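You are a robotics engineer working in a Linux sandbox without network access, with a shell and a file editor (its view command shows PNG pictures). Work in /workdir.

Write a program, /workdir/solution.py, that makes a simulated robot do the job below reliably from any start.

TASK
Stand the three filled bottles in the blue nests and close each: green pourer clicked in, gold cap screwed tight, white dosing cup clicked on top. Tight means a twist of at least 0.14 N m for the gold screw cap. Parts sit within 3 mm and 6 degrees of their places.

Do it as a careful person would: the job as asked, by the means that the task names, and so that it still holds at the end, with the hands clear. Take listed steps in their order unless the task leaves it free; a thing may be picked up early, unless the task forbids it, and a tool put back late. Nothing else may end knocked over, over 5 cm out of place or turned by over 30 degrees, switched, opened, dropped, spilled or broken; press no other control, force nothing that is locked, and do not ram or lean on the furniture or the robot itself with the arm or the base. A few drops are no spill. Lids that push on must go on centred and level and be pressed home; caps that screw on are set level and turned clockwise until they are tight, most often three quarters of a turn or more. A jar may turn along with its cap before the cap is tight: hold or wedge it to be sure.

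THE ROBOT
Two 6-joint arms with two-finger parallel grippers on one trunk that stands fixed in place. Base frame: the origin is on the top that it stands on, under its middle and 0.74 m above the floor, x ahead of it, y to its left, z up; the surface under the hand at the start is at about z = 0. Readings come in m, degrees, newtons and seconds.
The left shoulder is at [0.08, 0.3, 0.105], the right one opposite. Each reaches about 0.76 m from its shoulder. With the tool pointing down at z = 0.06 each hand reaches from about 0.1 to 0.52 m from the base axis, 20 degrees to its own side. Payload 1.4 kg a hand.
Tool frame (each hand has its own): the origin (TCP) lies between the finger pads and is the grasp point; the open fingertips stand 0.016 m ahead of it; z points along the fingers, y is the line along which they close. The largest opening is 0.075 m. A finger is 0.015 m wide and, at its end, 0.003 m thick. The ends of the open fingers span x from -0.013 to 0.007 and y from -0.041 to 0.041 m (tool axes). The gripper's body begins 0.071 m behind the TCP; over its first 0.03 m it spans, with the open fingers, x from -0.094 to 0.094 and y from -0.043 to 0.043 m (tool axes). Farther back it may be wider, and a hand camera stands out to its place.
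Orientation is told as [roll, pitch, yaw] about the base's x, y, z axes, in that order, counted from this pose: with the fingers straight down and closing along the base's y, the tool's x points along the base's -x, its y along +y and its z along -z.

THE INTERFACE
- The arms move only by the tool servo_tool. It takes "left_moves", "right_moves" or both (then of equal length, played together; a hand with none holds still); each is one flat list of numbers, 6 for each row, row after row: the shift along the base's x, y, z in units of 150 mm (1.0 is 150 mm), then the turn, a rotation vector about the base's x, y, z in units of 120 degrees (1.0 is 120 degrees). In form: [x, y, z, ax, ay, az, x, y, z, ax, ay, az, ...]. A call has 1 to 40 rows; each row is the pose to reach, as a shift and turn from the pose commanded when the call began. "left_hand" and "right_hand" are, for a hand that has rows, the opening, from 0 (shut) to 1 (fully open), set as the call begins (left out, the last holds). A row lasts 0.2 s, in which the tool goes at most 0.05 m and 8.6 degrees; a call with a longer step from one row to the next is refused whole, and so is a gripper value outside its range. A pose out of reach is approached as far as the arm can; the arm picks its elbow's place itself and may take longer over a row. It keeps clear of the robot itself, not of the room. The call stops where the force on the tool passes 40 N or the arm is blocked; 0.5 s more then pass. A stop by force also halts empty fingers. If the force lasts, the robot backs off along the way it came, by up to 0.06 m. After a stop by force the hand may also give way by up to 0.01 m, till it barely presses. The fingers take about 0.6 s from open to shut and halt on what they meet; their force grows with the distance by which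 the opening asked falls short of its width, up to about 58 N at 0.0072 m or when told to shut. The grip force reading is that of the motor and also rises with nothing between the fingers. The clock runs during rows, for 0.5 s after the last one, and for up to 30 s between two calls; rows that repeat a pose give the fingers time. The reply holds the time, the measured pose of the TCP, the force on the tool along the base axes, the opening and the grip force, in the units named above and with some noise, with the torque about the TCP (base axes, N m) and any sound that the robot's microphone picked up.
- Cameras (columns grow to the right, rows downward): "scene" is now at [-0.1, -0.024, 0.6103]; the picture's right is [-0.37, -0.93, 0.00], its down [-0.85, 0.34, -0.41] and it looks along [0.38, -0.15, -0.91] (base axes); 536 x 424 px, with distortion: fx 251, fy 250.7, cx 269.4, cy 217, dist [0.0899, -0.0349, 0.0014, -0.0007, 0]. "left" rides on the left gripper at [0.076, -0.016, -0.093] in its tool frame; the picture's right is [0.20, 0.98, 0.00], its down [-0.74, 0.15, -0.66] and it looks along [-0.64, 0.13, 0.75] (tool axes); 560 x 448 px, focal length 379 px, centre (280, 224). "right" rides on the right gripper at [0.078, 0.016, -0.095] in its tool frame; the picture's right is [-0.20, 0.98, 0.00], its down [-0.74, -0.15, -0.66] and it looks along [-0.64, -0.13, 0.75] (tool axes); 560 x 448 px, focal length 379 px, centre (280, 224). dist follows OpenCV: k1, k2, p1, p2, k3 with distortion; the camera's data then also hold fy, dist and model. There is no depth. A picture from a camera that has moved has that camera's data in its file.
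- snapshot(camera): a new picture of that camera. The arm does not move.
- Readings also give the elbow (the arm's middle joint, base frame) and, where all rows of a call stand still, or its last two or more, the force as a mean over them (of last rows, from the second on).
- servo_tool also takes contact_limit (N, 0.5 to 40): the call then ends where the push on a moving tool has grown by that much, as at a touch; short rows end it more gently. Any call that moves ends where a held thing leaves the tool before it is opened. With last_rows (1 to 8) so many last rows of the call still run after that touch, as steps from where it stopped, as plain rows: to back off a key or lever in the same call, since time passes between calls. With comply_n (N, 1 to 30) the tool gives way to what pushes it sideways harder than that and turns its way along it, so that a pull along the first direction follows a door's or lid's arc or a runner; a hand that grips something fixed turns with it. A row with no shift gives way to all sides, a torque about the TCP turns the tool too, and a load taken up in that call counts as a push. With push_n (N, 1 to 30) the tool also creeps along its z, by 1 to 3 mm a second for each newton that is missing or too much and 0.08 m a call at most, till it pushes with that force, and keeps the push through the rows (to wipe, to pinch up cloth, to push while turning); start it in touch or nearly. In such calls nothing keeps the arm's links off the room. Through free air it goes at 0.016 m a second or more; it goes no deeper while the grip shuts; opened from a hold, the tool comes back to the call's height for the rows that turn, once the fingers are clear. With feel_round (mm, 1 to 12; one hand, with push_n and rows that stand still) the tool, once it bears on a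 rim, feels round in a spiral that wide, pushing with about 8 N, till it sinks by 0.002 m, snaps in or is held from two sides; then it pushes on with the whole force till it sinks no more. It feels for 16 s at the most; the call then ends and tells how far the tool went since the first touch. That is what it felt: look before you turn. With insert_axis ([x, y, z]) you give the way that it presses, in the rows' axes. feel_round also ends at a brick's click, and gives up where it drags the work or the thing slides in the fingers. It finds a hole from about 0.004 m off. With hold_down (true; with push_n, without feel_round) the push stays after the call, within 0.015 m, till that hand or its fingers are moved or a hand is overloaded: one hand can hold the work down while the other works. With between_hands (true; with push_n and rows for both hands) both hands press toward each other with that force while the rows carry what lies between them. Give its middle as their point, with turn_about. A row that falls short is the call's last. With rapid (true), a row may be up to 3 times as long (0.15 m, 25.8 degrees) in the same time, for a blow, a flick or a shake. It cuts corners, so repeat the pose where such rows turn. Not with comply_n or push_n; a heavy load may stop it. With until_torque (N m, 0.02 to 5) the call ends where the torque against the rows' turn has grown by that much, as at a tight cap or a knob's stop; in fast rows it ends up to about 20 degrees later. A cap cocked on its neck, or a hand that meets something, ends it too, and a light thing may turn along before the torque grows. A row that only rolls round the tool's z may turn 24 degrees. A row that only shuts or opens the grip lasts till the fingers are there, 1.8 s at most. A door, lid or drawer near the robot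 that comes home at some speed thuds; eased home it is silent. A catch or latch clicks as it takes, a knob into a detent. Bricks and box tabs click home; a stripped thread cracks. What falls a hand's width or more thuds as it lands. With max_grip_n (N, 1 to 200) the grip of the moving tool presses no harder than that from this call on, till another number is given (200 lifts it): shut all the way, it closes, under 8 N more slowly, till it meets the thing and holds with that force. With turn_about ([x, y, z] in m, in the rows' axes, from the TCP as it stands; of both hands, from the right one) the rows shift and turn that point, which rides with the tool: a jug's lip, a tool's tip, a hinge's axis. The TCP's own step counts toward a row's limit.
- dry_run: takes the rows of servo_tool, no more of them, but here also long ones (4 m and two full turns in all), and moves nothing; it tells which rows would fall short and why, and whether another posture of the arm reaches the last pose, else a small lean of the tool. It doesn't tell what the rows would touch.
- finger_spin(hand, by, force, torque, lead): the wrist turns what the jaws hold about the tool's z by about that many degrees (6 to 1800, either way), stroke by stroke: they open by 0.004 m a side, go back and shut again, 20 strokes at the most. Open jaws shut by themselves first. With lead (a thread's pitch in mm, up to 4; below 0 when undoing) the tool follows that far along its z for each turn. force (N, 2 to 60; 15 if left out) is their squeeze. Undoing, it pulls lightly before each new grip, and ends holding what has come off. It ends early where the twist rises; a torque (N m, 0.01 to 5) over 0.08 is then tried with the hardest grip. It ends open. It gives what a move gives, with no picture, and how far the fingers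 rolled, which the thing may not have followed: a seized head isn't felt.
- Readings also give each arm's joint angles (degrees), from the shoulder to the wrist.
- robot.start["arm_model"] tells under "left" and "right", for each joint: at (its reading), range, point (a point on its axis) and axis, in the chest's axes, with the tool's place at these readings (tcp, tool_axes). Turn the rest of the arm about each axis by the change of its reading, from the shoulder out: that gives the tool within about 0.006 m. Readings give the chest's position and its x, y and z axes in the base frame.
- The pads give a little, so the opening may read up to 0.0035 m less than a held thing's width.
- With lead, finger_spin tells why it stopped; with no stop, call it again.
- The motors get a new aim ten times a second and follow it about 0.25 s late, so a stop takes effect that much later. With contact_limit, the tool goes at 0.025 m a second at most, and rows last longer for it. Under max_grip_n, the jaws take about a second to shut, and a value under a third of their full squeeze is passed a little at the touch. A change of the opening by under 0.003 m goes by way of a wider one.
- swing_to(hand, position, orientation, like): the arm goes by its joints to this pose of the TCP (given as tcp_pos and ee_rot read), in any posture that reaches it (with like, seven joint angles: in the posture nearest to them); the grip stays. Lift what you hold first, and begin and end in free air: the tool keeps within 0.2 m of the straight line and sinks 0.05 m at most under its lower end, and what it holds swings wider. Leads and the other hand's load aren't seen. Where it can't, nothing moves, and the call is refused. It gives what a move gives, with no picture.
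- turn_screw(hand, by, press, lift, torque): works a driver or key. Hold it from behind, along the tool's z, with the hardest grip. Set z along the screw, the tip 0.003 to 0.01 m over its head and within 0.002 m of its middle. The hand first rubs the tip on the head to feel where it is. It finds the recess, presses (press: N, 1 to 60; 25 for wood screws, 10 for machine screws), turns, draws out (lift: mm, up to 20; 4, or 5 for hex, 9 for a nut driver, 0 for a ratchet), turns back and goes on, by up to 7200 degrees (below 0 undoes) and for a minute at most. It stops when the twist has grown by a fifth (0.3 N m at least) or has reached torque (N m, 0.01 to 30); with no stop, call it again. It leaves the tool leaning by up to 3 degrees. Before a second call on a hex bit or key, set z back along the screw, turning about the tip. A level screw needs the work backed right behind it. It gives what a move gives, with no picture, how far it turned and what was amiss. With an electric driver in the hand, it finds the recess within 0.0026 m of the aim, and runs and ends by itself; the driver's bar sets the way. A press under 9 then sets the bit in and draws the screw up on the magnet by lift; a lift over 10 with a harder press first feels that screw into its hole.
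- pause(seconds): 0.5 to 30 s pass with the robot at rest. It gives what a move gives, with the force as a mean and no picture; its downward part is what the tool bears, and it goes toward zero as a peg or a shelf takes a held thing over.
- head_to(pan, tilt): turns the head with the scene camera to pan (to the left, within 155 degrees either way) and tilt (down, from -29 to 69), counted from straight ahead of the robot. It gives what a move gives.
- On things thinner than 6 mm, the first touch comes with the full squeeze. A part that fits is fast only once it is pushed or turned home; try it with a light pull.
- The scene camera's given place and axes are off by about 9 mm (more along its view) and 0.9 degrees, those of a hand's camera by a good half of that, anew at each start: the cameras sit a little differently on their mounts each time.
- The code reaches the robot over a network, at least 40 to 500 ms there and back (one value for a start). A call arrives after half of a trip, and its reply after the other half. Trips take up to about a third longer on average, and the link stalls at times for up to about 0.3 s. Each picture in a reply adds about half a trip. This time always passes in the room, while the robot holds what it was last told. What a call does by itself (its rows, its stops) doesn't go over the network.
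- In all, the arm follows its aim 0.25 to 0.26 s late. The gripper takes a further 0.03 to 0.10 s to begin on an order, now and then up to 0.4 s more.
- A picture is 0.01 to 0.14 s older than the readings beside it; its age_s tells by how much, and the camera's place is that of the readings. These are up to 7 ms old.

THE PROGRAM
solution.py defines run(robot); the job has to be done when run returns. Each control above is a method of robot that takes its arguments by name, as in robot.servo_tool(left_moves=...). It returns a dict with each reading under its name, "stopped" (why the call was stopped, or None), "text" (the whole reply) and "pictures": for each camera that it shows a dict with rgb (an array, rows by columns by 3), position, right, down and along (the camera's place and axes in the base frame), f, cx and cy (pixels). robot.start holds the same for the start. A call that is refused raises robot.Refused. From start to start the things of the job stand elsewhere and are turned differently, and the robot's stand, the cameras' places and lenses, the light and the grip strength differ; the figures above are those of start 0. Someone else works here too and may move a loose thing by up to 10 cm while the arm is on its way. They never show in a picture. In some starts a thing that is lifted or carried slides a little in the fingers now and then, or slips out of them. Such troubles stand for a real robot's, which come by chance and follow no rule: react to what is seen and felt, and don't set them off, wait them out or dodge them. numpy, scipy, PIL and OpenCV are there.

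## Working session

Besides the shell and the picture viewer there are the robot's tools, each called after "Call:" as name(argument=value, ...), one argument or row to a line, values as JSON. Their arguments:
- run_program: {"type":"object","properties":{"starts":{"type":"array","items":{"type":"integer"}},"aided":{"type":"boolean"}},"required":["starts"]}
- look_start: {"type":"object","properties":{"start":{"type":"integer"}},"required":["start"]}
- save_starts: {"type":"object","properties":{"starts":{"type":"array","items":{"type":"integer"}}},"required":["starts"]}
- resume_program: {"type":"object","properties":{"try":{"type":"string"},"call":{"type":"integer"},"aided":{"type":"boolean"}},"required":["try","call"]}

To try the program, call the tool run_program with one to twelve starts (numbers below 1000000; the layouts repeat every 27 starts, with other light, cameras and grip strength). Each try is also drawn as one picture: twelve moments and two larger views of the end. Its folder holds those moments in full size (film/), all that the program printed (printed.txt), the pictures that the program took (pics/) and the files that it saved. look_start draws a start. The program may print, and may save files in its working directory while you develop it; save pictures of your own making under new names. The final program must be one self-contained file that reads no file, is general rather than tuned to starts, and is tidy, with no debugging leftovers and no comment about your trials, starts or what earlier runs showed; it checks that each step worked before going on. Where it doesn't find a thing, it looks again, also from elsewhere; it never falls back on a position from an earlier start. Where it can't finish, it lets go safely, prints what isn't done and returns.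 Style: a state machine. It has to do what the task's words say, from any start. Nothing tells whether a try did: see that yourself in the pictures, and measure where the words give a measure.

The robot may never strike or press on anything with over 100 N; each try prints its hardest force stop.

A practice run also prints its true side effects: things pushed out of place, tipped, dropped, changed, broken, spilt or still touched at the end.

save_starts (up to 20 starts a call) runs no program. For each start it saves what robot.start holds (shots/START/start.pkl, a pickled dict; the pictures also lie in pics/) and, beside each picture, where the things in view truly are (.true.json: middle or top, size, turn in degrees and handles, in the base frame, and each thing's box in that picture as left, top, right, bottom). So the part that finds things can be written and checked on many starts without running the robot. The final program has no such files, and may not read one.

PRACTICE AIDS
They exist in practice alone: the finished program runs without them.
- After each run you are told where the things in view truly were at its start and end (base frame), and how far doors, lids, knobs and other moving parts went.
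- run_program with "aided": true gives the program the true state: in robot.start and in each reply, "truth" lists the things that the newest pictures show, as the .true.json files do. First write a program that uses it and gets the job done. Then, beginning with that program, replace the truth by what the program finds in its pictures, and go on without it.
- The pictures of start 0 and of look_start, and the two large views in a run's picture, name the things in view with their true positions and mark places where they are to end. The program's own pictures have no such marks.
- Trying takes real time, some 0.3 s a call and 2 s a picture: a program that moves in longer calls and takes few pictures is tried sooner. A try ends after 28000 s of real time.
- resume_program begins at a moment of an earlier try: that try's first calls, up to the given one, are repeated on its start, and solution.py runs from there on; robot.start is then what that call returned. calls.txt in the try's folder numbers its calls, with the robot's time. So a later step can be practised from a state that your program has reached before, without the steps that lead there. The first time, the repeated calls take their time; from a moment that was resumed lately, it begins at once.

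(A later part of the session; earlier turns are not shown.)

```bash
cd /workdir && sed -n 1,370p src/p5_job.py
```

```text
from p4_arm import *  # build: drop


# ---------------------------------------------------------------- the job

class Part:
    """How a kind of part is handled. Lengths are in mm: the TCP's height over the foot and the width when
    held, and the foot's height where it first touches its place, where it has gone in, and where it ends."""

    def __init__(self, name, kind, hold, width, entry, inside, seat, squeeze, press, snaps=False):
        self.name, self.kind, self.shape = name, kind, CLOSE_SHAPES[kind]
        self.lean, self.slide = (rad(1), 0.02) if kind == "bottle" else (1e-5, 0.0)
        self.hold, self.width, self.entry, self.inside, self.seat = np.array([hold, width, entry, inside, seat]) * 1e-3
        self.squeeze, self.press, self.snaps = squeeze, press, snaps


STEPS = [Part("bottle", "bottle", 50, 34, 32, 17, 8, squeeze=30, press=2),
         Part("pourer", "pourer", 28, 20.2, 101, 97.5, 92, squeeze=30, press=11, snaps=True),
         Part("screw cap", "cap", 22, 26.6, 110, 96.5, 94, squeeze=200, press=4),
         Part("dosing cup", "cup", 22, 33, 113.5, 94, 89.5, squeeze=30, press=15, snaps=True)]
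BOTTLE, POURER, CAP, CUP = STEPS
CAP_HOME, CAP_GRIP = 0.0895, 0.1135  # heights of the tight cap's foot, and of the TCP that turns it
SNUG, TIGHT = 0.22, 0.32  # N m, well over the twist asked for because the reading is rough
CAP_PRESS, WEDGE_PUSH, WEDGE_LEAN, HARD_STROKE = 20, 15, rad(4.5), rad(26)
FALLEN_HOLD = 0.056  # how far from its foot a fallen bottle is taken
NESTS, MOST_MISHAPS, MOST_RAISINGS = 3, 25, 4
# Turns of the hand at a nest. The handy ones leave the most room between the hand and the arm's own base.
HANDY_TURNS, ODD_TURNS = (15, 22, 27, 32, 38), (0, -15, 50, -30, 65, -50, 80, -70)
# Offsets in mm, along the hand's x and y, at which a part that stays on the rim is tried again.
PECKS = np.array([(0, 0), (0, 0), (1.3, 0), (-1.3, 0), (0, 1.2), (0, -1.2), (2.6, 0), (-2.6, 0)]) * 1e-3
# Views as (radius, azimuth, height, hand's turn, pitch), for the right arm; they mirror for the left.
SURVEY = ([(0.19, azimuth, 0.165, 0, 0) for azimuth in np.linspace(-95, 95, 9)]
          + [(0.21, azimuth, 0.16, -80, 0) for azimuth in (70, 35, 0, -35)]
          + [(0.21, azimuth, 0.16, 80, 0) for azimuth in (-70, -35, 0, 35)]
          + [(0.21, 35, 0.19, 20, -15), (0.21, -50, 0.19, -20, -15)])
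SEARCH = [(radius, azimuth, height, turned, pitch) for azimuth in range(-105, 106, 15)
          for radius, height, turned, pitch in ((0.2, 0.19, 0, -15), (0.17, 0.16, 0, 0))] + SURVEY[9:17]


class Lost(Exception):
    """The part is no longer in the hand."""


class Held:
    """A part in the hand: its foot and axis in the camera's axes, kept up to date from pictures."""

    def __init__(self, part, arm, foot, axis, pitch):
        self.part, self.arm, self.calibration = part, arm, arm.calibration
        self.foot, self.axis, self.pitch = foot, axis, pitch

    @property
    def middle(self):
        return self.foot + self.axis * self.part.shape.middle

    def in_tool(self):
        place, axes = self.calibration.mount()
        return place + axes @ self.foot, axes @ self.axis

    def spheres(self):
        """The room that the part takes, with some to spare below it in case it slides."""
        (foot, axis), shape = self.in_tool(), self.part.shape
        lowest = 0.6 * shape.radius - max(self.part.hold + self.part.slide - foot[2], 0) * (self.part.slide > 0)
        return [(*(foot + axis * z), shape.radius) for z in np.arange(lowest, shape.height, 0.015)]

    def gauge(self, picture):
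        """Follow any sliding or tipping in the fingers; false if the part isn't seen."""
        shape, (across, between, _) = self.part.shape, self.calibration.mount()[1]

        def look(tilt, slide):
            axis = turn(between * tilt) @ self.axis
            foot = self.middle - axis * (shape.middle + 0.6 * slide)
            spans = np.array([slide * axis, 0.4 * slide * across, 0.0015 * between])
            return Fit(picture, shape, scan(picture, shape, foot, axis, spans), axis, lean=self.part.lean)

        fit = look(0, 0.008)
        if fit.match < (0.92 if self.part is BOTTLE else 0.6) or norm(fit.foot - self.foot) > 0.003:
            tilts = rad([0, -3, 3, -6, 6, -9, 9, -12, 12]) if self.part is BOTTLE else [0]
            fit = max([fit] + [look(tilt, self.part.hold * 0.5) for tilt in tilts], key=lambda fit: round(fit.match * 25))
        trace(self, "gauge", fit)  # build: drop
        if fit.match < 0.35:
            return False
        shift, ray = fit.foot - self.foot, unit(self.middle)
        deeper = ray * (shift @ ray)
        slid = norm(shift - 0.65 * deeper) > 0.0008
        self.foot, self.axis = fit.foot if slid else fit.foot - deeper, fit.axis
        return True

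    def pose(self, foot, yaw, most_lean=rad(6)):
        """The tool's pose that stands the part on this spot: upright, or leaning as little as the wrist allows."""
        own_foot, axis = self.in_tool()
        upright = tool_down(yaw, self.pitch)
        upright = turn(np.cross(upright @ axis, UP)) @ upright
        hinge = about(2, self.arm.chain.bearing(foot)[1])[:, 1]
        rots = turn(-np.outer(np.linspace(0, most_lean, 13), hinge)) @ upright
        places = foot - rots @ own_foot
        best = np.argmax(within_limits(self.calibration.joints_for(places, rots)))
        return places[best], rots[best]

    @property
    def height(self):
        tcp, rot = self.arm.pose
        return (tcp + rot @ self.in_tool()[0])[2]


class Job:
    """The state machine. Each state is a method that returns the next one, or None at the end."""

    def __init__(self, robot):
        self.arms = [Arm(robot, hand) for hand in ("right", "left")]
        self.arms.sort(key=lambda arm: -blue_near(robot.start["pictures"]["scene"], arm.chain))
        self.things, self.nests, self.ways_tried = [], [], []
        self.part = self.target = self.source = self.nest = self.spot = self.held = self.yaw = self.pitch = None
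        self.placed, self.felt_home, self.attempts, self.turns_left = False, False, 0, 0.0
        self.fallen, self.raisings = None, 0
        self.tries = {part: 0 for part in STEPS}
        self.given_up = set()

    @property
    def arm(self):
        return self.arms[0]

    @property
    def calibration(self):
        return self.arm.calibration

    def run(self):
        state, mishaps = self.survey, 0
        while state and mishaps <= MOST_MISHAPS:
            try:
                trace(self, state)  # build: drop
                state = state()
            except (Halt, Lost, ValueError) as trouble:
                print(f"{state.__name__}: {trouble}")
                mishaps += 1
                state = self.recover if mishaps < MOST_MISHAPS else self.abandon
        self.report()

    # ------------------------------------------------------------ knowledge

    def loose(self, kind=None):
        return [thing for thing in self.things if not thing.gone and thing.kind != "nest" and kind in (None, thing.kind)]

    def confirmed(self):
        """The loose parts of the kind in question that have shown in more than one picture."""
        return [thing for thing in self.loose(self.part.kind) if len(thing.fits) > 1]

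    def lacking(self):
        return len(self.nests) < NESTS or len(self.confirmed()) < len(self.open_nests(self.part))

    def open_nests(self, part):
        return [nest for nest in self.nests if len(nest.stack) == STEPS.index(part) and nest not in self.given_up]

    def planner(self, opening, without=None):
        cylinders = [(*thing.foot[:2], thing.shape.radius, thing.foot[2] + thing.shape.height)
                     for thing in self.loose() + self.nests if thing is not without]
        cylinders += [(*nest.foot[:2], 0.018, nest.stack[-1].seat + nest.stack[-1].shape.height)
                      for nest in self.nests if nest.stack and nest is not without]
        return Planner(self.arm, cylinders, opening, self.held.spheres() if self.held else ())

    def observe(self):
        """Take a picture and bring the map up to date with it; things that should show but don't are dropped."""
        picture = self.arm.snapshot()
        fits = [fit for fit in self.calibration.detect(picture, 0.06) if fit.shape.kind == "nest" or all(
            norm((self.calibration.place_of(fit) - nest.foot)[:2]) > 0.03 for nest in self.nests)]
        gather(self.calibration, fits, self.things, 0.01)
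        place, axes = self.calibration.camera(picture.q)
        standing = [(thing.foot, thing.shape) for thing in self.loose()]
        standing += [(nest.foot + UP * done.seat, done.shape) for nest in self.nests for done in nest.stack]
        for thing in self.loose():
            core = (solid(thing.shape.core, thing.foot, UP) - place) @ axes
            if thing.fits[-1].picture is picture:
                thing.doubt = 0
            elif 0.05 < core[:, 2].min() < 0.4 and picture.shows(picture.project(core)).mean() > 0.95:
                nearer = [(solid(np.concatenate(shape.bulk), foot, UP) - place) @ axes for foot, shape in standing
                          if norm(foot - place) < norm(thing.foot - place) - 0.005]
                hidden = picture.covered([body for body in nearer if body[:, 2].min() > 0.02])
                thing.doubt += picture.shows(picture.project(core), hidden).mean() > 0.9
                thing.gone = thing.doubt >= min(len(thing.fits), 2)
        self.calibration.adjust(self.things)
        self.nests += [thing for thing in self.things
                       if thing.kind == "nest" and len(thing.fits) > 1 and thing not in self.nests][:NESTS - len(self.nests)]
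        picture.release()
        return picture

    def find_place(self, picture):
        """The point on the bench under the middle of the nest, or of the bottle in it; None if that doesn't show."""
        calibration, nest = self.calibration, self.nest
        place, axes = calibration.camera(picture.q)
        parts = STEPS[:STEPS.index(self.part) + (not self.held)]
        bodies = [[(solid(piece, nest.foot + UP * z, UP) - place) @ axes for piece in part.shape.bulk
                   for z in (part.seat, min(part.seat, CAP_HOME))] for part in parts]
        in_hand = [solid(piece, self.held.foot, self.held.axis) for piece in self.part.shape.bulk] if self.held else []
        fit = calibration.locate(picture, nest.shape, nest.foot, 0.006, 0.003, picture.covered(sum(bodies, in_hand), 4))
        foot = calibration.place_of(fit)
        trace(self, "target", fit, foot)  # build: drop
        seen = fit.match * fit.seen > 0.25
        if self.part is BOTTLE:
            return foot if seen else None
        foot, seat = foot if seen else nest.foot, UP * BOTTLE.seat
        fit = calibration.locate(picture, SHOULDER_RING, foot + seat, 0.006, 0, picture.covered(sum(bodies[1:], in_hand), 4))
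        trace(self, "target", fit, calibration.place_of(fit))  # build: drop
        return calibration.place_of(fit) - seat if fit.match * fit.seen > 0.17 else None

    # ------------------------------------------------------------ moves

    def view(self, arm, radius, azimuth, height, turned, pitch):
        azimuth, turned = rad(azimuth) * -arm.chain.side, rad(turned) * -arm.chain.side
        return arm.reach(arm.chain.polar(radius, azimuth, height), tool_down(azimuth + turned, rad(pitch)), rad(12))

    def go(self, goal, then=(), opening=None):
        """Travel to the goal's joints if there is a clear way there, and on through then; false if not."""
        legs = self.planner(opening or self.arm.opening).route(goal, then, self.held.pitch if self.held else 0.0)
        if legs is None:
            return False
        if opening:
            self.arm.grip(opening)
        self.arm.travel([[q] for q in legs], 0.022 if self.held else 0.035)
        return True

    def rise(self, height):
        """Straight up, as far toward this height as the arm gets."""
        tcp, rot = self.arm.pose
        heights = np.linspace(0, max(height - tcp[2], 0), 9)[1:]
        column = self.arm.reach(tcp + np.outer(heights, UP), rot, rad(12))
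        column = column[np.cumprod(np.isfinite(column[:, 0])) > 0]
        if len(column):
            self.arm.play(column + self.arm.trim, 0.015)

    def over_nest(self, height):
        """Joints for the hand at this height over the top of the part on the nest."""
        top = self.part.seat + self.part.shape.height
        return self.arm.reach(self.nest.foot + UP * (top + height), tool_down(self.yaw), rad(12))

    def check_grip(self):
        if self.arm.opening < EMPTY_OPENING:
            self.held = None
            raise Lost(f"the {self.part.name} has left the hand")

    # ------------------------------------------------------------ states

    def survey(self):
        """Look round with the arm next to the nests, which also calibrates it."""
        for arm in self.arms:
            azimuth = deg(arm.chain.bearing(arm.pose[0])[1]) * -arm.chain.side
            arm.travel([[self.view(arm, arm.chain.bearing(arm.pose[0])[0], azimuth, 0.15, 0, 0)],
                        [self.view(arm, 0.19, azimuth, 0.165, 0, 0)]])
        for _ in self.arms:
            arm, idle = self.arms
            idle.travel([[self.view(idle, radius, -75, 0.165, 0, 0)] for radius in (0.19, 0.26)])
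            pictures = []
            for view in SURVEY:
                arm.travel([[self.view(arm, *view)]], 0.035)
                pictures.append(arm.snapshot())
            arm.calibration.learn_mount(pictures, arm.opening)
            for picture in pictures:
                arm.calibration.hide_fingers(picture, arm.opening)
            self.things = map_out(arm.calibration, pictures)
            self.nests = sorted((thing for thing in self.things if thing.kind == "nest"), key=lambda nest: -len(nest.fits))[:NESTS]
            if len(self.nests) > 1:
                break
            self.arms.reverse()
        return self.choose

    def choose(self):
        """Settle on the next kind of part, and on what to do about it."""
        self.part = next((part for part in STEPS if self.open_nests(part)), None)
        if self.part is None:
            return self.withdraw
        self.placed, self.felt_home, self.attempts, self.arm.clicks = False, False, 0, 0
        self.tries[self.part] += 1
        if self.tries[self.part] > 12:
            self.given_up.update(self.open_nests(self.part))
            return self.choose
        self.nest = next((nest for nest in self.open_nests(self.part) if nest.unfastened), None)
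        return self.revisit if self.nest else self.search if self.lacking() else self.approach

    def revisit(self):
        """Go back to a nest whose top part has come loose or is in doubt."""
        self.nest.unfastened = False
        for turned in HANDY_TURNS + ODD_TURNS:
            self.yaw = self.arm.chain.bearing(self.nest.foot)[1] + rad(turned) * self.arm.chain.side
            if self.go(self.over_nest(0.045), [self.over_nest(0.016)], self.part.width + 0.016):
                return self.inspect
        self.given_up.add(self.nest)
        return self.choose

    def search(self):
        """Look from more places, beginning near where such a part was last seen, until none is missing."""
        hints = [thing for thing in self.things if thing.kind == self.part.kind and thing not in self.confirmed()]
        last = max(hints, key=lambda thing: (thing is self.target, not thing.gone)).foot if hints else self.arm.pose[0]
        azimuth = deg(self.arm.chain.bearing(last)[1]) * -self.arm.chain.side
        for view in sorted(SEARCH, key=lambda view: abs(view[1] + 0.5 * view[3] - azimuth)):
            if self.go(self.view(self.arm, *view), opening=FULL_OPENING):
                picture = self.observe()
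                if not self.lacking():
                    break
                if self.part is BOTTLE and not self.confirmed() and self.raisings < MOST_RAISINGS:
                    self.fallen = self.calibration.detect_fallen(picture)
                    if self.fallen:
                        return self.stand_up
        if not self.loose(self.part.kind):
            self.given_up.update(self.open_nests(self.part))
            return self.choose
        return self.approach

    def fallen_column(self, foot, heading, pitch):
        """Joints from above a fallen bottle down round its body, with the hand slanted over its mouth."""
        rot = tool_down(np.arctan2(heading[1], heading[0]) + np.pi * (pitch < 0), pitch)
        return self.arm.reach(foot + heading * FALLEN_HOLD - np.outer(np.linspace(0.09, 0.006, 7), rot[:, 2]), rot, rad(6))

    def stand_up(self):
        """Take a fallen bottle in such a way that a quarter turn of the hand stands it on its foot."""
        arm, calibration, opening = self.arm, self.calibration, BOTTLE.width + 0.026
        self.raisings += 1
        for pitch in rad([35, 27, 42, -35, -27, -42]):
            column = self.fallen_column(*self.fallen, pitch)
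            if self.planner(opening).clearance(column) > 0.011 and self.go(column[0], column[1:], opening):
                break
        else:
            raise Halt("no clear way to a fallen bottle")
        match, *self.fallen = calibration.locate_fallen(arm.snapshot(), *self.fallen)
        trace(self, "way", deg(pitch), match)  # build: drop
        if match < 0.5:
            return self.choose
        column = self.fallen_column(*self.fallen, pitch)
        arm.play(column[:-1], 0.015)
        arm.settle(*calibration.tool(column[-1]), 0.001)
        arm.grip(0, 200)
        trace(self, "peek")  # build: drop
        if abs(arm.opening - BOTTLE.width) > 0.003:
            raise Lost("the fallen bottle isn't properly in the fingers")
        (place, axes), (foot, heading) = calibration.camera(arm.q), self.fallen
        self.held = Held(BOTTLE, arm, (foot - place) @ axes, heading @ axes, pitch - np.copysign(np.pi / 2, pitch))
        self.source = arm.pose[0] * [1, 1, 0]
        self.rise(0.15)
        trace(self, "peek")  # build: drop
        return self.set_down

    def column(self, foot, yaw, pitch):
        """Joints from above a part down to the grasp."""
        heights = self.part.hold + np.linspace(0.075 if self.part is BOTTLE else 0.06, 0, 7)
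        return self.arm.reach(foot + np.outer(heights, UP), tool_down(yaw, pitch), rad(12))

    def grasps(self, thing):
        """Ways to take a thing, each (cost, yaw, pitch): upright fingers, wide gaps and new directions are best."""
        planner = self.planner(self.part.width + 0.026, without=thing)
        radius, azimuth = self.arm.chain.bearing(thing.foot)
        farther = self.arm.chain.polar(radius + 0.006, azimuth, thing.foot[2] + self.part.hold + 0.004)
        ways = []
        for pitch in (0, -10, -20, -30, -40):
            for turned in range(-105, 106, 15):
                yaw = azimuth + rad(turned)
                if np.isfinite(self.arm.reach(farther, tool_down(yaw, rad(pitch)))).all():
                    gap = planner.clearance(self.column(thing.foot, yaw, rad(pitch)))
                    tried = sum(norm(foot - thing.foot) < 0.02 and abs(wrap(old - yaw)) < rad(20) for foot, old in self.ways_tried)
                    if gap > 0.003:
                        ways.append((3 * abs(pitch) + 0.25 * abs(turned) + 4e3 * max(0.015 - gap, 0) + 40 * tried, yaw, rad(pitch)))
        return ways

    def approach(self):
        """Go above the part that is easiest to take, and look at it."""
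        calibration, part = self.calibration, self.part
        ways = [(cost + 200 * self.arm.chain.bearing(thing.foot)[0] + 60 * thing.doubt + 60 / len(thing.fits), yaw, pitch, thing)
                for thing in self.confirmed() or self.loose(part.kind) for cost, yaw, pitch in self.grasps(thing)]
        for _, self.yaw, self.pitch, self.target in sorted(ways, key=lambda way: way[0])[:40]:
            self.ways_tried.append((self.target.foot, self.yaw))
            column = self.column(self.target.foot, self.yaw, self.pitch)
            if self.go(column[0], column[1:], part.width + 0.026):
                break
        else:
```

```bash
cd /workdir && sed -n 371,727p src/p5_job.py
```

```text
            raise Halt(f"no clear way to a {part.name}")
        thing, picture = self.target, self.observe()
        if thing.fits[-1].picture is picture:
            self.source = calibration.place_of(thing.fits[-1], part.shape.floor)
            return self.pick
        moved = any(other.fits[-1].picture is picture and norm(other.foot - thing.foot) < 0.03 for other in self.loose(part.kind))
        fit = calibration.locate(picture, thing.shape, thing.foot, 0.012, 0.015)
        trace(self, "faint", moved, fit.match)  # build: drop
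        if fit.match > 0.5 and not moved:
            self.source = calibration.place_of(fit)
            return self.pick
        thing.gone = True
        return self.choose

    def pick(self):
        """Come down round the part and take it."""
        column = self.column(self.source, self.yaw, self.pitch)
        if self.planner(self.arm.opening, without=self.target).clearance(column) < 0.002:
            return self.choose
        self.arm.play(column, 0.015)
        self.target.gone = True
        return self.grasp(self.source)

    def grasp(self, foot):
        """With the fingers round the part: centre on it by eye, grip it, note how it sits in the hand, and lift."""
        part, arm, self.placed = self.part, self.arm, False
        fit = self.calibration.locate(arm.snapshot(), part.shape, foot, 0.008, 0.006, lean=part.lean)
        trace(self, "grasp", fit, foot)  # build: drop
        if fit.match < 0.5:
            self.rise(foot[2] + part.hold + 0.07)
            return self.choose
        foot = self.calibration.place_of(fit)
        arm.settle(foot + UP * part.hold, tool_down(self.yaw, self.pitch), 0.0008)
        arm.grip(0, part.squeeze)
        fit = self.calibration.locate(arm.snapshot(), part.shape, foot, 0.005, 0.003, lean=part.lean)
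        trace(self, "gripped", fit, foot)  # build: drop
        if fit.match < 0.3 or abs(arm.opening - part.width) > 0.003:
            raise Lost(f"the {part.name} isn't properly in the fingers")
        self.held = Held(part, arm, fit.foot, fit.axis, self.pitch)
        self.rise(foot[2] + part.hold + part.slide + 0.07)
        return self.carry

    def carry(self):
        """Take the part to just above a nest that waits for it, with the hand turned so that it has room there."""
        part, arm, chain = self.part, self.arm, self.arm.chain
        self.check_grip()
        if part.slide:
            self.held.gauge(arm.snapshot())
            self.rise(arm.pose[0][2] + 0.07 + part.slide - self.held.height)
        nests = sorted(self.open_nests(part), key=lambda nest: chain.bearing(nest.foot)[0], reverse=bool(self.held.pitch))
        for self.nest in nests:
            radius, azimuth = chain.bearing(self.nest.foot)
            planner = self.planner(part.width + 0.014, without=self.nest)
            for inward, turns in ((0.012, HANDY_TURNS), (0.008, HANDY_TURNS), (0.004, HANDY_TURNS), (0.0, HANDY_TURNS + ODD_TURNS)):
                for turned in turns:
                    self.yaw = azimuth + rad(turned) * chain.side
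                    feet = [(radius, part.entry + part.slide + 0.012, 12), (radius, part.entry + 0.003, 6),
                            (radius - inward, part.entry, 12), (radius - inward, part.seat, 3)]
                    path = np.array([arm.reach(*self.held.pose(chain.polar(r, azimuth, z), self.yaw, rad(lean)))
                                     for r, z, lean in feet])
                    if planner.clearance(path) > 0.005 and self.go(path[0], path[1:]):
                        return self.insert
        return self.set_down

    def align(self, peck):
        """Bring the part's foot just over its place, going by pictures that show both; returns that place."""
        spot = None
        for _ in range(4):
            self.check_grip()
            picture = self.arm.snapshot()
            found = self.find_place(picture) if self.held.gauge(picture) else None
            if found is None:
                break
            spot = found + tool_down(self.yaw)[:, :2] @ peck
            tcp, rot = self.held.pose(spot + UP * (self.part.entry + 0.003), self.yaw)
            trace(self, "align", tcp)  # build: drop
            if norm((tcp - self.arm.pose[0]) * [1, 1, 0.3]) < 0.0006:
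                break
            self.arm.settle(tcp, rot, 0.0004)
        return spot

    def lower(self, spot):
        """Let the part down in steps, wiggling it where it catches; true once it has gone in."""
        part, arm, held = self.part, self.arm, self.held
        height, wiggles = part.entry, 2

        def caught():
            lag = held.height - spot[2] - height
            return not arm.clicks and height + lag > part.inside and lag > max(0.002, 0.005 - 0.001 * arm.wrench[2])

        while height > part.seat - 0.001 and not arm.clicks:
            height = max(height - 0.0045, part.seat - 0.001)
            arm.move(*held.pose(spot + UP * height, self.yaw), step=0.004)
            trace(self, "lower", height, spot)  # build: drop
            while caught():
                if not wiggles:
                    return False
                wiggles -= 1
                self.wiggle(np.r_[spot[:2], held.height - 0.004])
                trace(self, "wiggled", height, spot)  # build: drop
        return arm.clicks > 0 if arm.clicks else held.height - spot[2] < part.inside + 0.003

    def wiggle(self, foot):
        """Twist the lightly pressed part to and fro while its foot goes round a small spiral."""
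        share = np.linspace(0, 1, 25)[1:]
        spiral = 0.003 * np.sin(np.pi * share)[:, None] * np.c_[np.cos(4 * np.pi * share), np.sin(4 * np.pi * share), 0 * share]
        for twist in rad([8, 4, 0]):
            yaws = self.yaw - twist * np.sin(6 * np.pi * share)
            path = [self.arm.loaded(*self.held.pose(foot + offset, yaw), np.zeros(3)) for offset, yaw in zip(spiral, yaws)]
            if self.arm.allowed(path).all():
                return self.arm.send(path + path[-1:])

    def insert(self):
        """Put the part in its place and press it home; where it stays on the rim, lift it and try again."""
        part, arm, nest = self.part, self.arm, self.nest
        for peck in PECKS:
            self.spot = self.align(peck)
            if self.spot is not None and self.lower(self.spot):
                break
            arm.move(*self.held.pose(nest.foot + UP * (part.entry + 0.012), self.yaw, rad(12)))
            if arm.clicks < 0 and part is CAP:
                nest.stack, nest.unfastened = nest.stack[:-1], True
                return self.set_down
            arm.clicks = 0
        else:
            return self.set_down
        self.press(self.held.pose(self.spot + UP * part.seat, self.yaw), part.press * np.array([1, 1, 1.6] if part.snaps else [1, 1]))
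        arm.grip(part.width + 0.016)
        self.held, self.placed, self.felt_home = None, True, part is BOTTLE
        return self.inspect

    def press(self, pose, forces):
        """Press down with one force after the other, from the height at which the tool is, until a click; then ease off."""
        for force in [*forces, 0]:
            if self.arm.clicks <= 0 or not force:
                self.arm.move(np.r_[pose[0][:2], self.arm.pose[0][2]], pose[1], -UP * force, 0.005)
                trace(self, "pressed", force / 1e3, self.nest.foot)  # build: drop

    def sight_on_nest(self):
        """The place under the part that is on the nest and the height of its foot, or None if it doesn't show."""
        part, picture = self.part, self.arm.snapshot()
        spot, shape = self.find_place(picture), MOUNTED_SHAPES[part.kind]
        if spot is None:
            return None
        fit = self.calibration.locate(picture, shape, spot + UP * (part.seat + 0.004), 0.004, 0.01)
        eye = self.calibration.camera(picture.q)[0]
        ray = self.calibration.place_of(fit) + UP * shape.middle - eye
        foot = eye + ray * ((spot - eye)[:2] @ ray[:2]) / (ray[:2] @ ray[:2]) - UP * shape.middle
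        trace(self, "mounted", fit, foot, spot)  # build: drop
        if fit.match < 0.5:
            return None
        return spot, (self.calibration.place_of(fit) if part is BOTTLE else foot)[2] - spot[2]

    def inspect(self):
        """Look at the part on the nest, and see to whatever it still needs."""
        part, arm = self.part, self.arm
        self.rise(part.seat + part.shape.height + 0.028)
        sight = self.sight_on_nest()
        for height in (0.03, 0.045):
            if sight is None:
                arm.travel([[self.over_nest(height)]])
                sight = self.sight_on_nest()
        if sight is None and not self.placed:
            return self.choose
        home = CAP_HOME if part is CAP else part.seat
        self.spot, height = sight or (self.spot, home if self.felt_home else part.seat)
        self.attempts += 1
        if (self.felt_home or part.snaps and arm.clicks > 0) and height < home + (0.006 if part is BOTTLE else 0.003):
            self.nest.stack.append(part)
            if part.snaps and arm.clicks <= 0:
                print(f"A {part.name} is pressed down to its height, but no click was heard.")
        elif self.attempts > 5:
            self.given_up.add(self.nest)
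        elif height > part.inside + 0.003:
            arm.move(self.spot + UP * (height + part.hold), tool_down(self.yaw))
            self.pitch = 0.0
            return self.grasp(self.spot + UP * height)
        elif part is CAP:
            self.turns_left = (height - CAP_HOME) / 0.003
            return self.screw
        else:
            return self.press_home
        return self.choose

    def press_home(self):
        """Press the part down with the fingertips."""
        part, arm = self.part, self.arm
        tcp, rot = self.spot + UP * (part.seat + part.shape.height + 0.016), tool_down(self.yaw)
        arm.settle(tcp + UP * 0.012, rot)
        arm.grip(0.014)
        arm.move(tcp, rot, step=0.004)
        self.press((tcp, rot), [2] if part is BOTTLE else part.press * np.array([0.7, 1, 1.2 + 0.2 * self.attempts]))
        self.felt_home = part is BOTTLE or self.attempts > 3
        arm.move(tcp + UP * 0.012, rot)
        arm.grip(part.width + 0.016)
        return self.inspect

    def screwing_aim(self, yaw, load=0.0, side=0, inward=0.0):
        """The aim for a hand at the cap; a load of 1 presses on it, and side (1 or -1) then leans it toward one finger,
        to wedge the bottle in its nest. The hand keeps a little away from the arm's base, where room is scarce."""
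        outward = unit((self.spot - self.arm.chain.base) * [1, 1, 0])
        sideways = tool_down(yaw)[:, 1] * side * load
        tcp = self.spot + UP * CAP_GRIP + 0.009 * sideways + (0.002 - inward) * outward
        rot = turn(np.cross(UP, sideways) * WEDGE_LEAN) @ tool_down(yaw)
        return self.arm.loaded(tcp, rot, WEDGE_PUSH * sideways + load * (2 * outward - CAP_PRESS * UP))

    def stroke_range(self, side):
        """The highest and lowest yaw of the longest stroke that the hand can get to and make."""
        turns = rad(np.arange(0, 200, 5))
        for inward in (0.002 + 0.001 * self.attempts, 0.001):
            usable = []
            for sense in (-1, 1):
                free, *pressed = (self.arm.allowed([self.screwing_aim(yaw, load, side, inward) for yaw in self.yaw + sense * turns])
                                  for load in (0, 0.4, 1))
                usable = np.r_[usable[:0:-1], np.cumprod(free) * np.all(pressed, 0)]
            yaws = self.yaw + np.r_[-turns[:0:-1], turns]
            firsts, ends = np.flatnonzero(np.diff(np.r_[0, usable, 0])).reshape(-1, 2).T
            high, low = max(zip(yaws[ends - 1], yaws[firsts]), key=lambda span: span[0] - span[1], default=(self.yaw,) * 2)
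            trace(self, "range", high, low)  # build: drop
            if high - low > rad(28):
                break
        return high, low

    def screw(self):
        """Turn the cap down stroke by stroke, pressing so that the bottle stays put."""
        self.arm.settle(self.spot + UP * CAP_GRIP, tool_down(self.yaw), 0.0008)
        high, low = self.stroke_range(0)
        wanted = np.clip(self.turns_left, 0, 1.5) * 2 * np.pi
        strokes = int(np.ceil(wanted / max(high - low, rad(10))))
        for _ in range(strokes):
            angle = min(wanted / strokes, high - low)
            self.stroke((high + low + angle) / 2, angle)
        return self.tighten

    def tighten(self):
        """Wedge the bottle and turn on until the twist rises; two short, harder strokes make sure."""
        azimuth = self.arm.chain.bearing(self.spot)[1]
        side, (high, low) = max(((side, self.stroke_range(side)) for side in (1, -1)), key=lambda way: way[1][0] - way[1][1])
        angle = min(high - low, rad(75))
        spare = min((high - low - angle) / 2, rad(12))
        start = np.clip(azimuth + angle / 2, low + angle + spare, high - spare)
        for _ in range(int(rad(300) / max(angle, rad(20)))):
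            self.felt_home = self.stroke(start, angle, side, SNUG)
            starts = max(self.yaw, min(low + HARD_STROKE, high)), start
            if self.felt_home and all(self.stroke(yaw, min(yaw - low, HARD_STROKE), side, TIGHT) for yaw in starts):
                break
        return self.inspect

    def stroke(self, start, angle, side=0, twist=None):
        """Grip the cap at the start yaw, turn it clockwise and let go; true if the twist rose to the one given."""
        arm, tight = self.arm, False
        arm.play([self.screwing_aim(yaw) for yaw in np.linspace(self.yaw, start, 30)])
        self.yaw, trim = start, arm.trim
        if twist:  # a tight cap rolls toward the pads' front edge, so it is gripped a little behind their middle
            arm.settle(self.spot + UP * CAP_GRIP + 0.0015 * tool_down(start)[:, 0], tool_down(start), 0.001)
        arm.grip(0, CAP.squeeze)
        arm.trim = trim
        if abs(arm.opening - CAP.width) > 0.003:
            self.placed = False
            raise Lost("the screw cap isn't between the fingers")
        arm.play([self.screwing_aim(start, 1, side)], 0.012)
        trace(self, "turned", side)  # build: drop
        path = [self.screwing_aim(yaw, 1, side) for yaw in np.linspace(start, start - angle, int(np.clip(deg(angle) / 1.5, 8, 38)))]
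        try:
            arm.send(path, until_torque=twist) if twist else arm.play(path)
        except Halt as stop:
            trace(self, "halt", str(stop))  # build: drop
            if not re.search("torque|twist", str(stop)):
                raise
            tight = True
        self.yaw = start + wrap(yaw_of(arm.pose[1]) - start + angle / 2) - angle / 2
        trace(self, "turned", side)  # build: drop
        arm.play([self.screwing_aim(self.yaw)], 0.012)
        arm.grip(CAP.width + 0.016)
        trace(self, "turned", 9)  # build: drop
        return tight

    def set_down(self):
        """Stand the part on the bench again, to take it anew; if that took a slanted hand, then in a handier place.
        The bench is known to be there only between the things that stand on it."""
        held, arm = self.held, self.arm
        azimuth = arm.chain.bearing(self.source)[1]
        bench = Delaunay([thing.foot[:2] for thing in self.things if len(thing.fits) > 1] + [a.chain.base[:2] for a in self.arms])
        spots = [arm.chain.polar(r, azimuth + rad(aside), 0) for aside in (0, 10, -10, 20, -20) for r in (0.38, 0.34, 0.3)]
        spots = [spot for spot in spots if bench.find_simplex(spot[:2]) >= 0 and all(
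            norm((thing.foot - spot)[:2]) > (0.06 if thing.kind == "bottle" else 0.1) for thing in self.loose() + self.nests)]
        planner, self.nest = self.planner(held.part.width + 0.02), None
        for spot in spots + [self.source] if held.pitch else [self.source] + spots:
            for turned in sorted(range(-105, 106, 15), key=abs):
                tcp, rot = held.pose(spot, arm.chain.bearing(spot)[1] + rad(turned))
                column = arm.reach(tcp + np.outer(np.linspace(0.06, 0.012, 7), UP), rot, rad(12))
                if np.isfinite(arm.reach(tcp, rot)).all() and planner.clearance(column) > 0.003 and self.go(column[0], column[1:]):
                    self.yaw = arm.chain.bearing(spot)[1] + rad(turned)
                    held.gauge(arm.snapshot())
                    trace(self, "align", tcp)  # build: drop
                    tcp, rot = held.pose(spot, self.yaw)
                    arm.settle(tcp + UP * 0.012, rot, 0.001)
                    arm.move(tcp, rot, -3 * UP, 0.004)
                    trace(self, "peek")  # build: drop
                    arm.grip(held.part.width + 0.02)
                    self.held = None
                    self.rise(tcp[2] + 0.07)
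                    self.observe()
                    return self.choose
        raise Halt("no clear way to set the part down")

    def recover(self):
        """After a mishap: take the load off, get clear, and carry on from what the hand holds."""
        arm = self.arm
        arm.play([arm.q], 0.01)
        if self.held:
            arm.grip(0, self.part.squeeze)
            self.check_grip()
        else:
            if self.part and arm.opening > EMPTY_OPENING:
                arm.grip(max(arm.opening, self.part.width + 0.02))
            arm.aim, arm.trim = arm.q, np.zeros(6)
        self.rise(0.15)
        self.felt_home = False
        if self.held:
            return self.carry
        return self.revisit if self.nest else self.choose if self.things else self.survey

    def abandon(self):
        """Too much has gone wrong: lower what the hand holds until it touches down, let go and get clear."""
        arm = self.arm
        if self.held:
            tcp, rot = arm.pose
            with suppress(Halt):
                arm.send(arm.reach(tcp - np.outer(np.linspace(0, self.held.height, 20), UP), rot, rad(12)), contact_limit=4)
            self.held = None
        arm.grip(FULL_OPENING)
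        self.rise(0.15)
        return self.withdraw

    def withdraw(self):
        azimuth = deg(self.arm.chain.bearing(self.arm.pose[0])[1]) * -self.arm.chain.side
        self.go(self.view(self.arm, RING, min(azimuth, -60), CRUISE, 0, 0))

    def report(self):
        done = [len(nest.stack) for nest in self.nests] + [0] * (NESTS - len(self.nests))
        lacks = [f"nest {number} lacks its " + ", ".join(part.name for part in STEPS[count:])
                 for number, count in enumerate(done, 1) if count < len(STEPS)]
        print("Not done: " + "; ".join(lacks) if lacks else "All three bottles stand closed in their nests.")


def blue_near(scene, chain):
    """How many strongly blue pixels of the scene picture lie on the bench near an arm's base."""
    hue, saturation, value = cv2.split(cv2.cvtColor(scene["rgb"], cv2.COLOR_RGB2HSV))
    rows, columns = np.nonzero((hue > 97) & (hue < 116) & (saturation > 150) & (value > 90))
    place, axes = camera_pose(scene)
    rays = np.c_[(columns - scene["cx"]) / scene["f"], (rows - scene["cy"]) / scene["f"], np.ones(len(rows))] @ axes.T
    return np.sum(chain.bearing(place + rays * (0.025 - place[2]) / rays[:, 2:])[0] < 0.28)


def run(robot):
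    Job(robot).run()
```

```bash
cd /workdir && cat dev/build.py dev/summ.py; cat solution.py | head -30; ls runs | tail -15
```

```text
"""build.py [dev]: write solution.py from src/ (or the tracing stub)."""
import sys,glob,re
if sys.argv[1:2]==['dev']:
    open('/workdir/solution.py','w').write("import sys;sys.path[:0]=['/workdir/dev']\nimport harness\nharness.PEEK=True\nrun=harness.run\n"+''.join(l+'\n' for l in sys.argv[2:]))
else:
    text='\n\n'.join(''.join(l for l in open(f) if '# build: drop' not in l).strip('\n')+'\n' for f in sorted(glob.glob('/workdir/src/p*.py')))
    compile(text,'solution.py','exec')
    open(sys.argv[1] if sys.argv[1:] else '/workdir/solution.py','w').write(text)
    print(len(text.split('\n')),'lines')
"""compact summary of traces: python summ.py 023"""
import sys,glob,re,os,pickle
for d in sorted(sum((glob.glob(f'/workdir/runs/{a}*') for a in sys.argv[1:]),[])):
    if not os.path.exists(d+'/trace.txt'):continue
    L=open(d+'/trace.txt').read().split('\n');o='';turns=[];rel=None;kind='';notes=[]
    for l in L:
        m=re.search(r'== (\w+) (\w*)',l)
        if m:
            st,k=m.groups();k=dict(bottle='B',pourer='P',screw='C',dosing='D').get(k,'')
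            if st=='pick':
                o+=' '+k;rel=None
                if k=='C':turns.append(0)
            o+=dict(search='[search]',set_down='[down]',recover='[rec]',press_home='[poke]').get(st,'');first=True
        elif ' gripped ' in l:
            p=re.search(r'pitch (-?\d+)',l)[1];o+='' if p in('0','-0') else f'({p})'
        elif ' wiggled ' in l:o+='w'
        elif ' align ' in l:
            if not first and not prev_align:o+='^'
            first=False
        elif ' turned ' in l:
            m=re.search(r'T rel (\d+)',l)
            if m:
                r=int(m[1])
                if rel is not None:turns[-1]+=(r-rel+45)%360-45
                rel=r
            if 'side 9' in l:o+='s'
        elif ' halt ' in l:o+='T'
        elif l.startswith('!!') or l.startswith('  File') or 'Error' in l:notes.append(l[:170])
        if ' target ' not in l:prev_align=' align ' in l
    print(os.path.basename(d),re.sub(r's{4,}',lambda m:f's{len(m[0])}',o),'turn',turns if any(turns) else '','net clicks',sum(x.count('snap')-x.count('pop') for n,kw,r in pickle.load(open(d+'/rec.pkl','rb')) for x in re.findall('heard:.*',r.get('text',''))))
    for n in notes[:8]+notes[8:][-1:]:
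        if 'All three' not in n:print('    ',n)
import sys;sys.path[:0]=['/workdir/dev']
import harness
harness.PEEK=True
run=harness.run
047_start165
047_start166
047_start167
048_start168
048_start170
048_start171
048_start173
048_start175
048_start177
048_start178
048_start183
048_start184
048_start185
048_start187
048_start190
```

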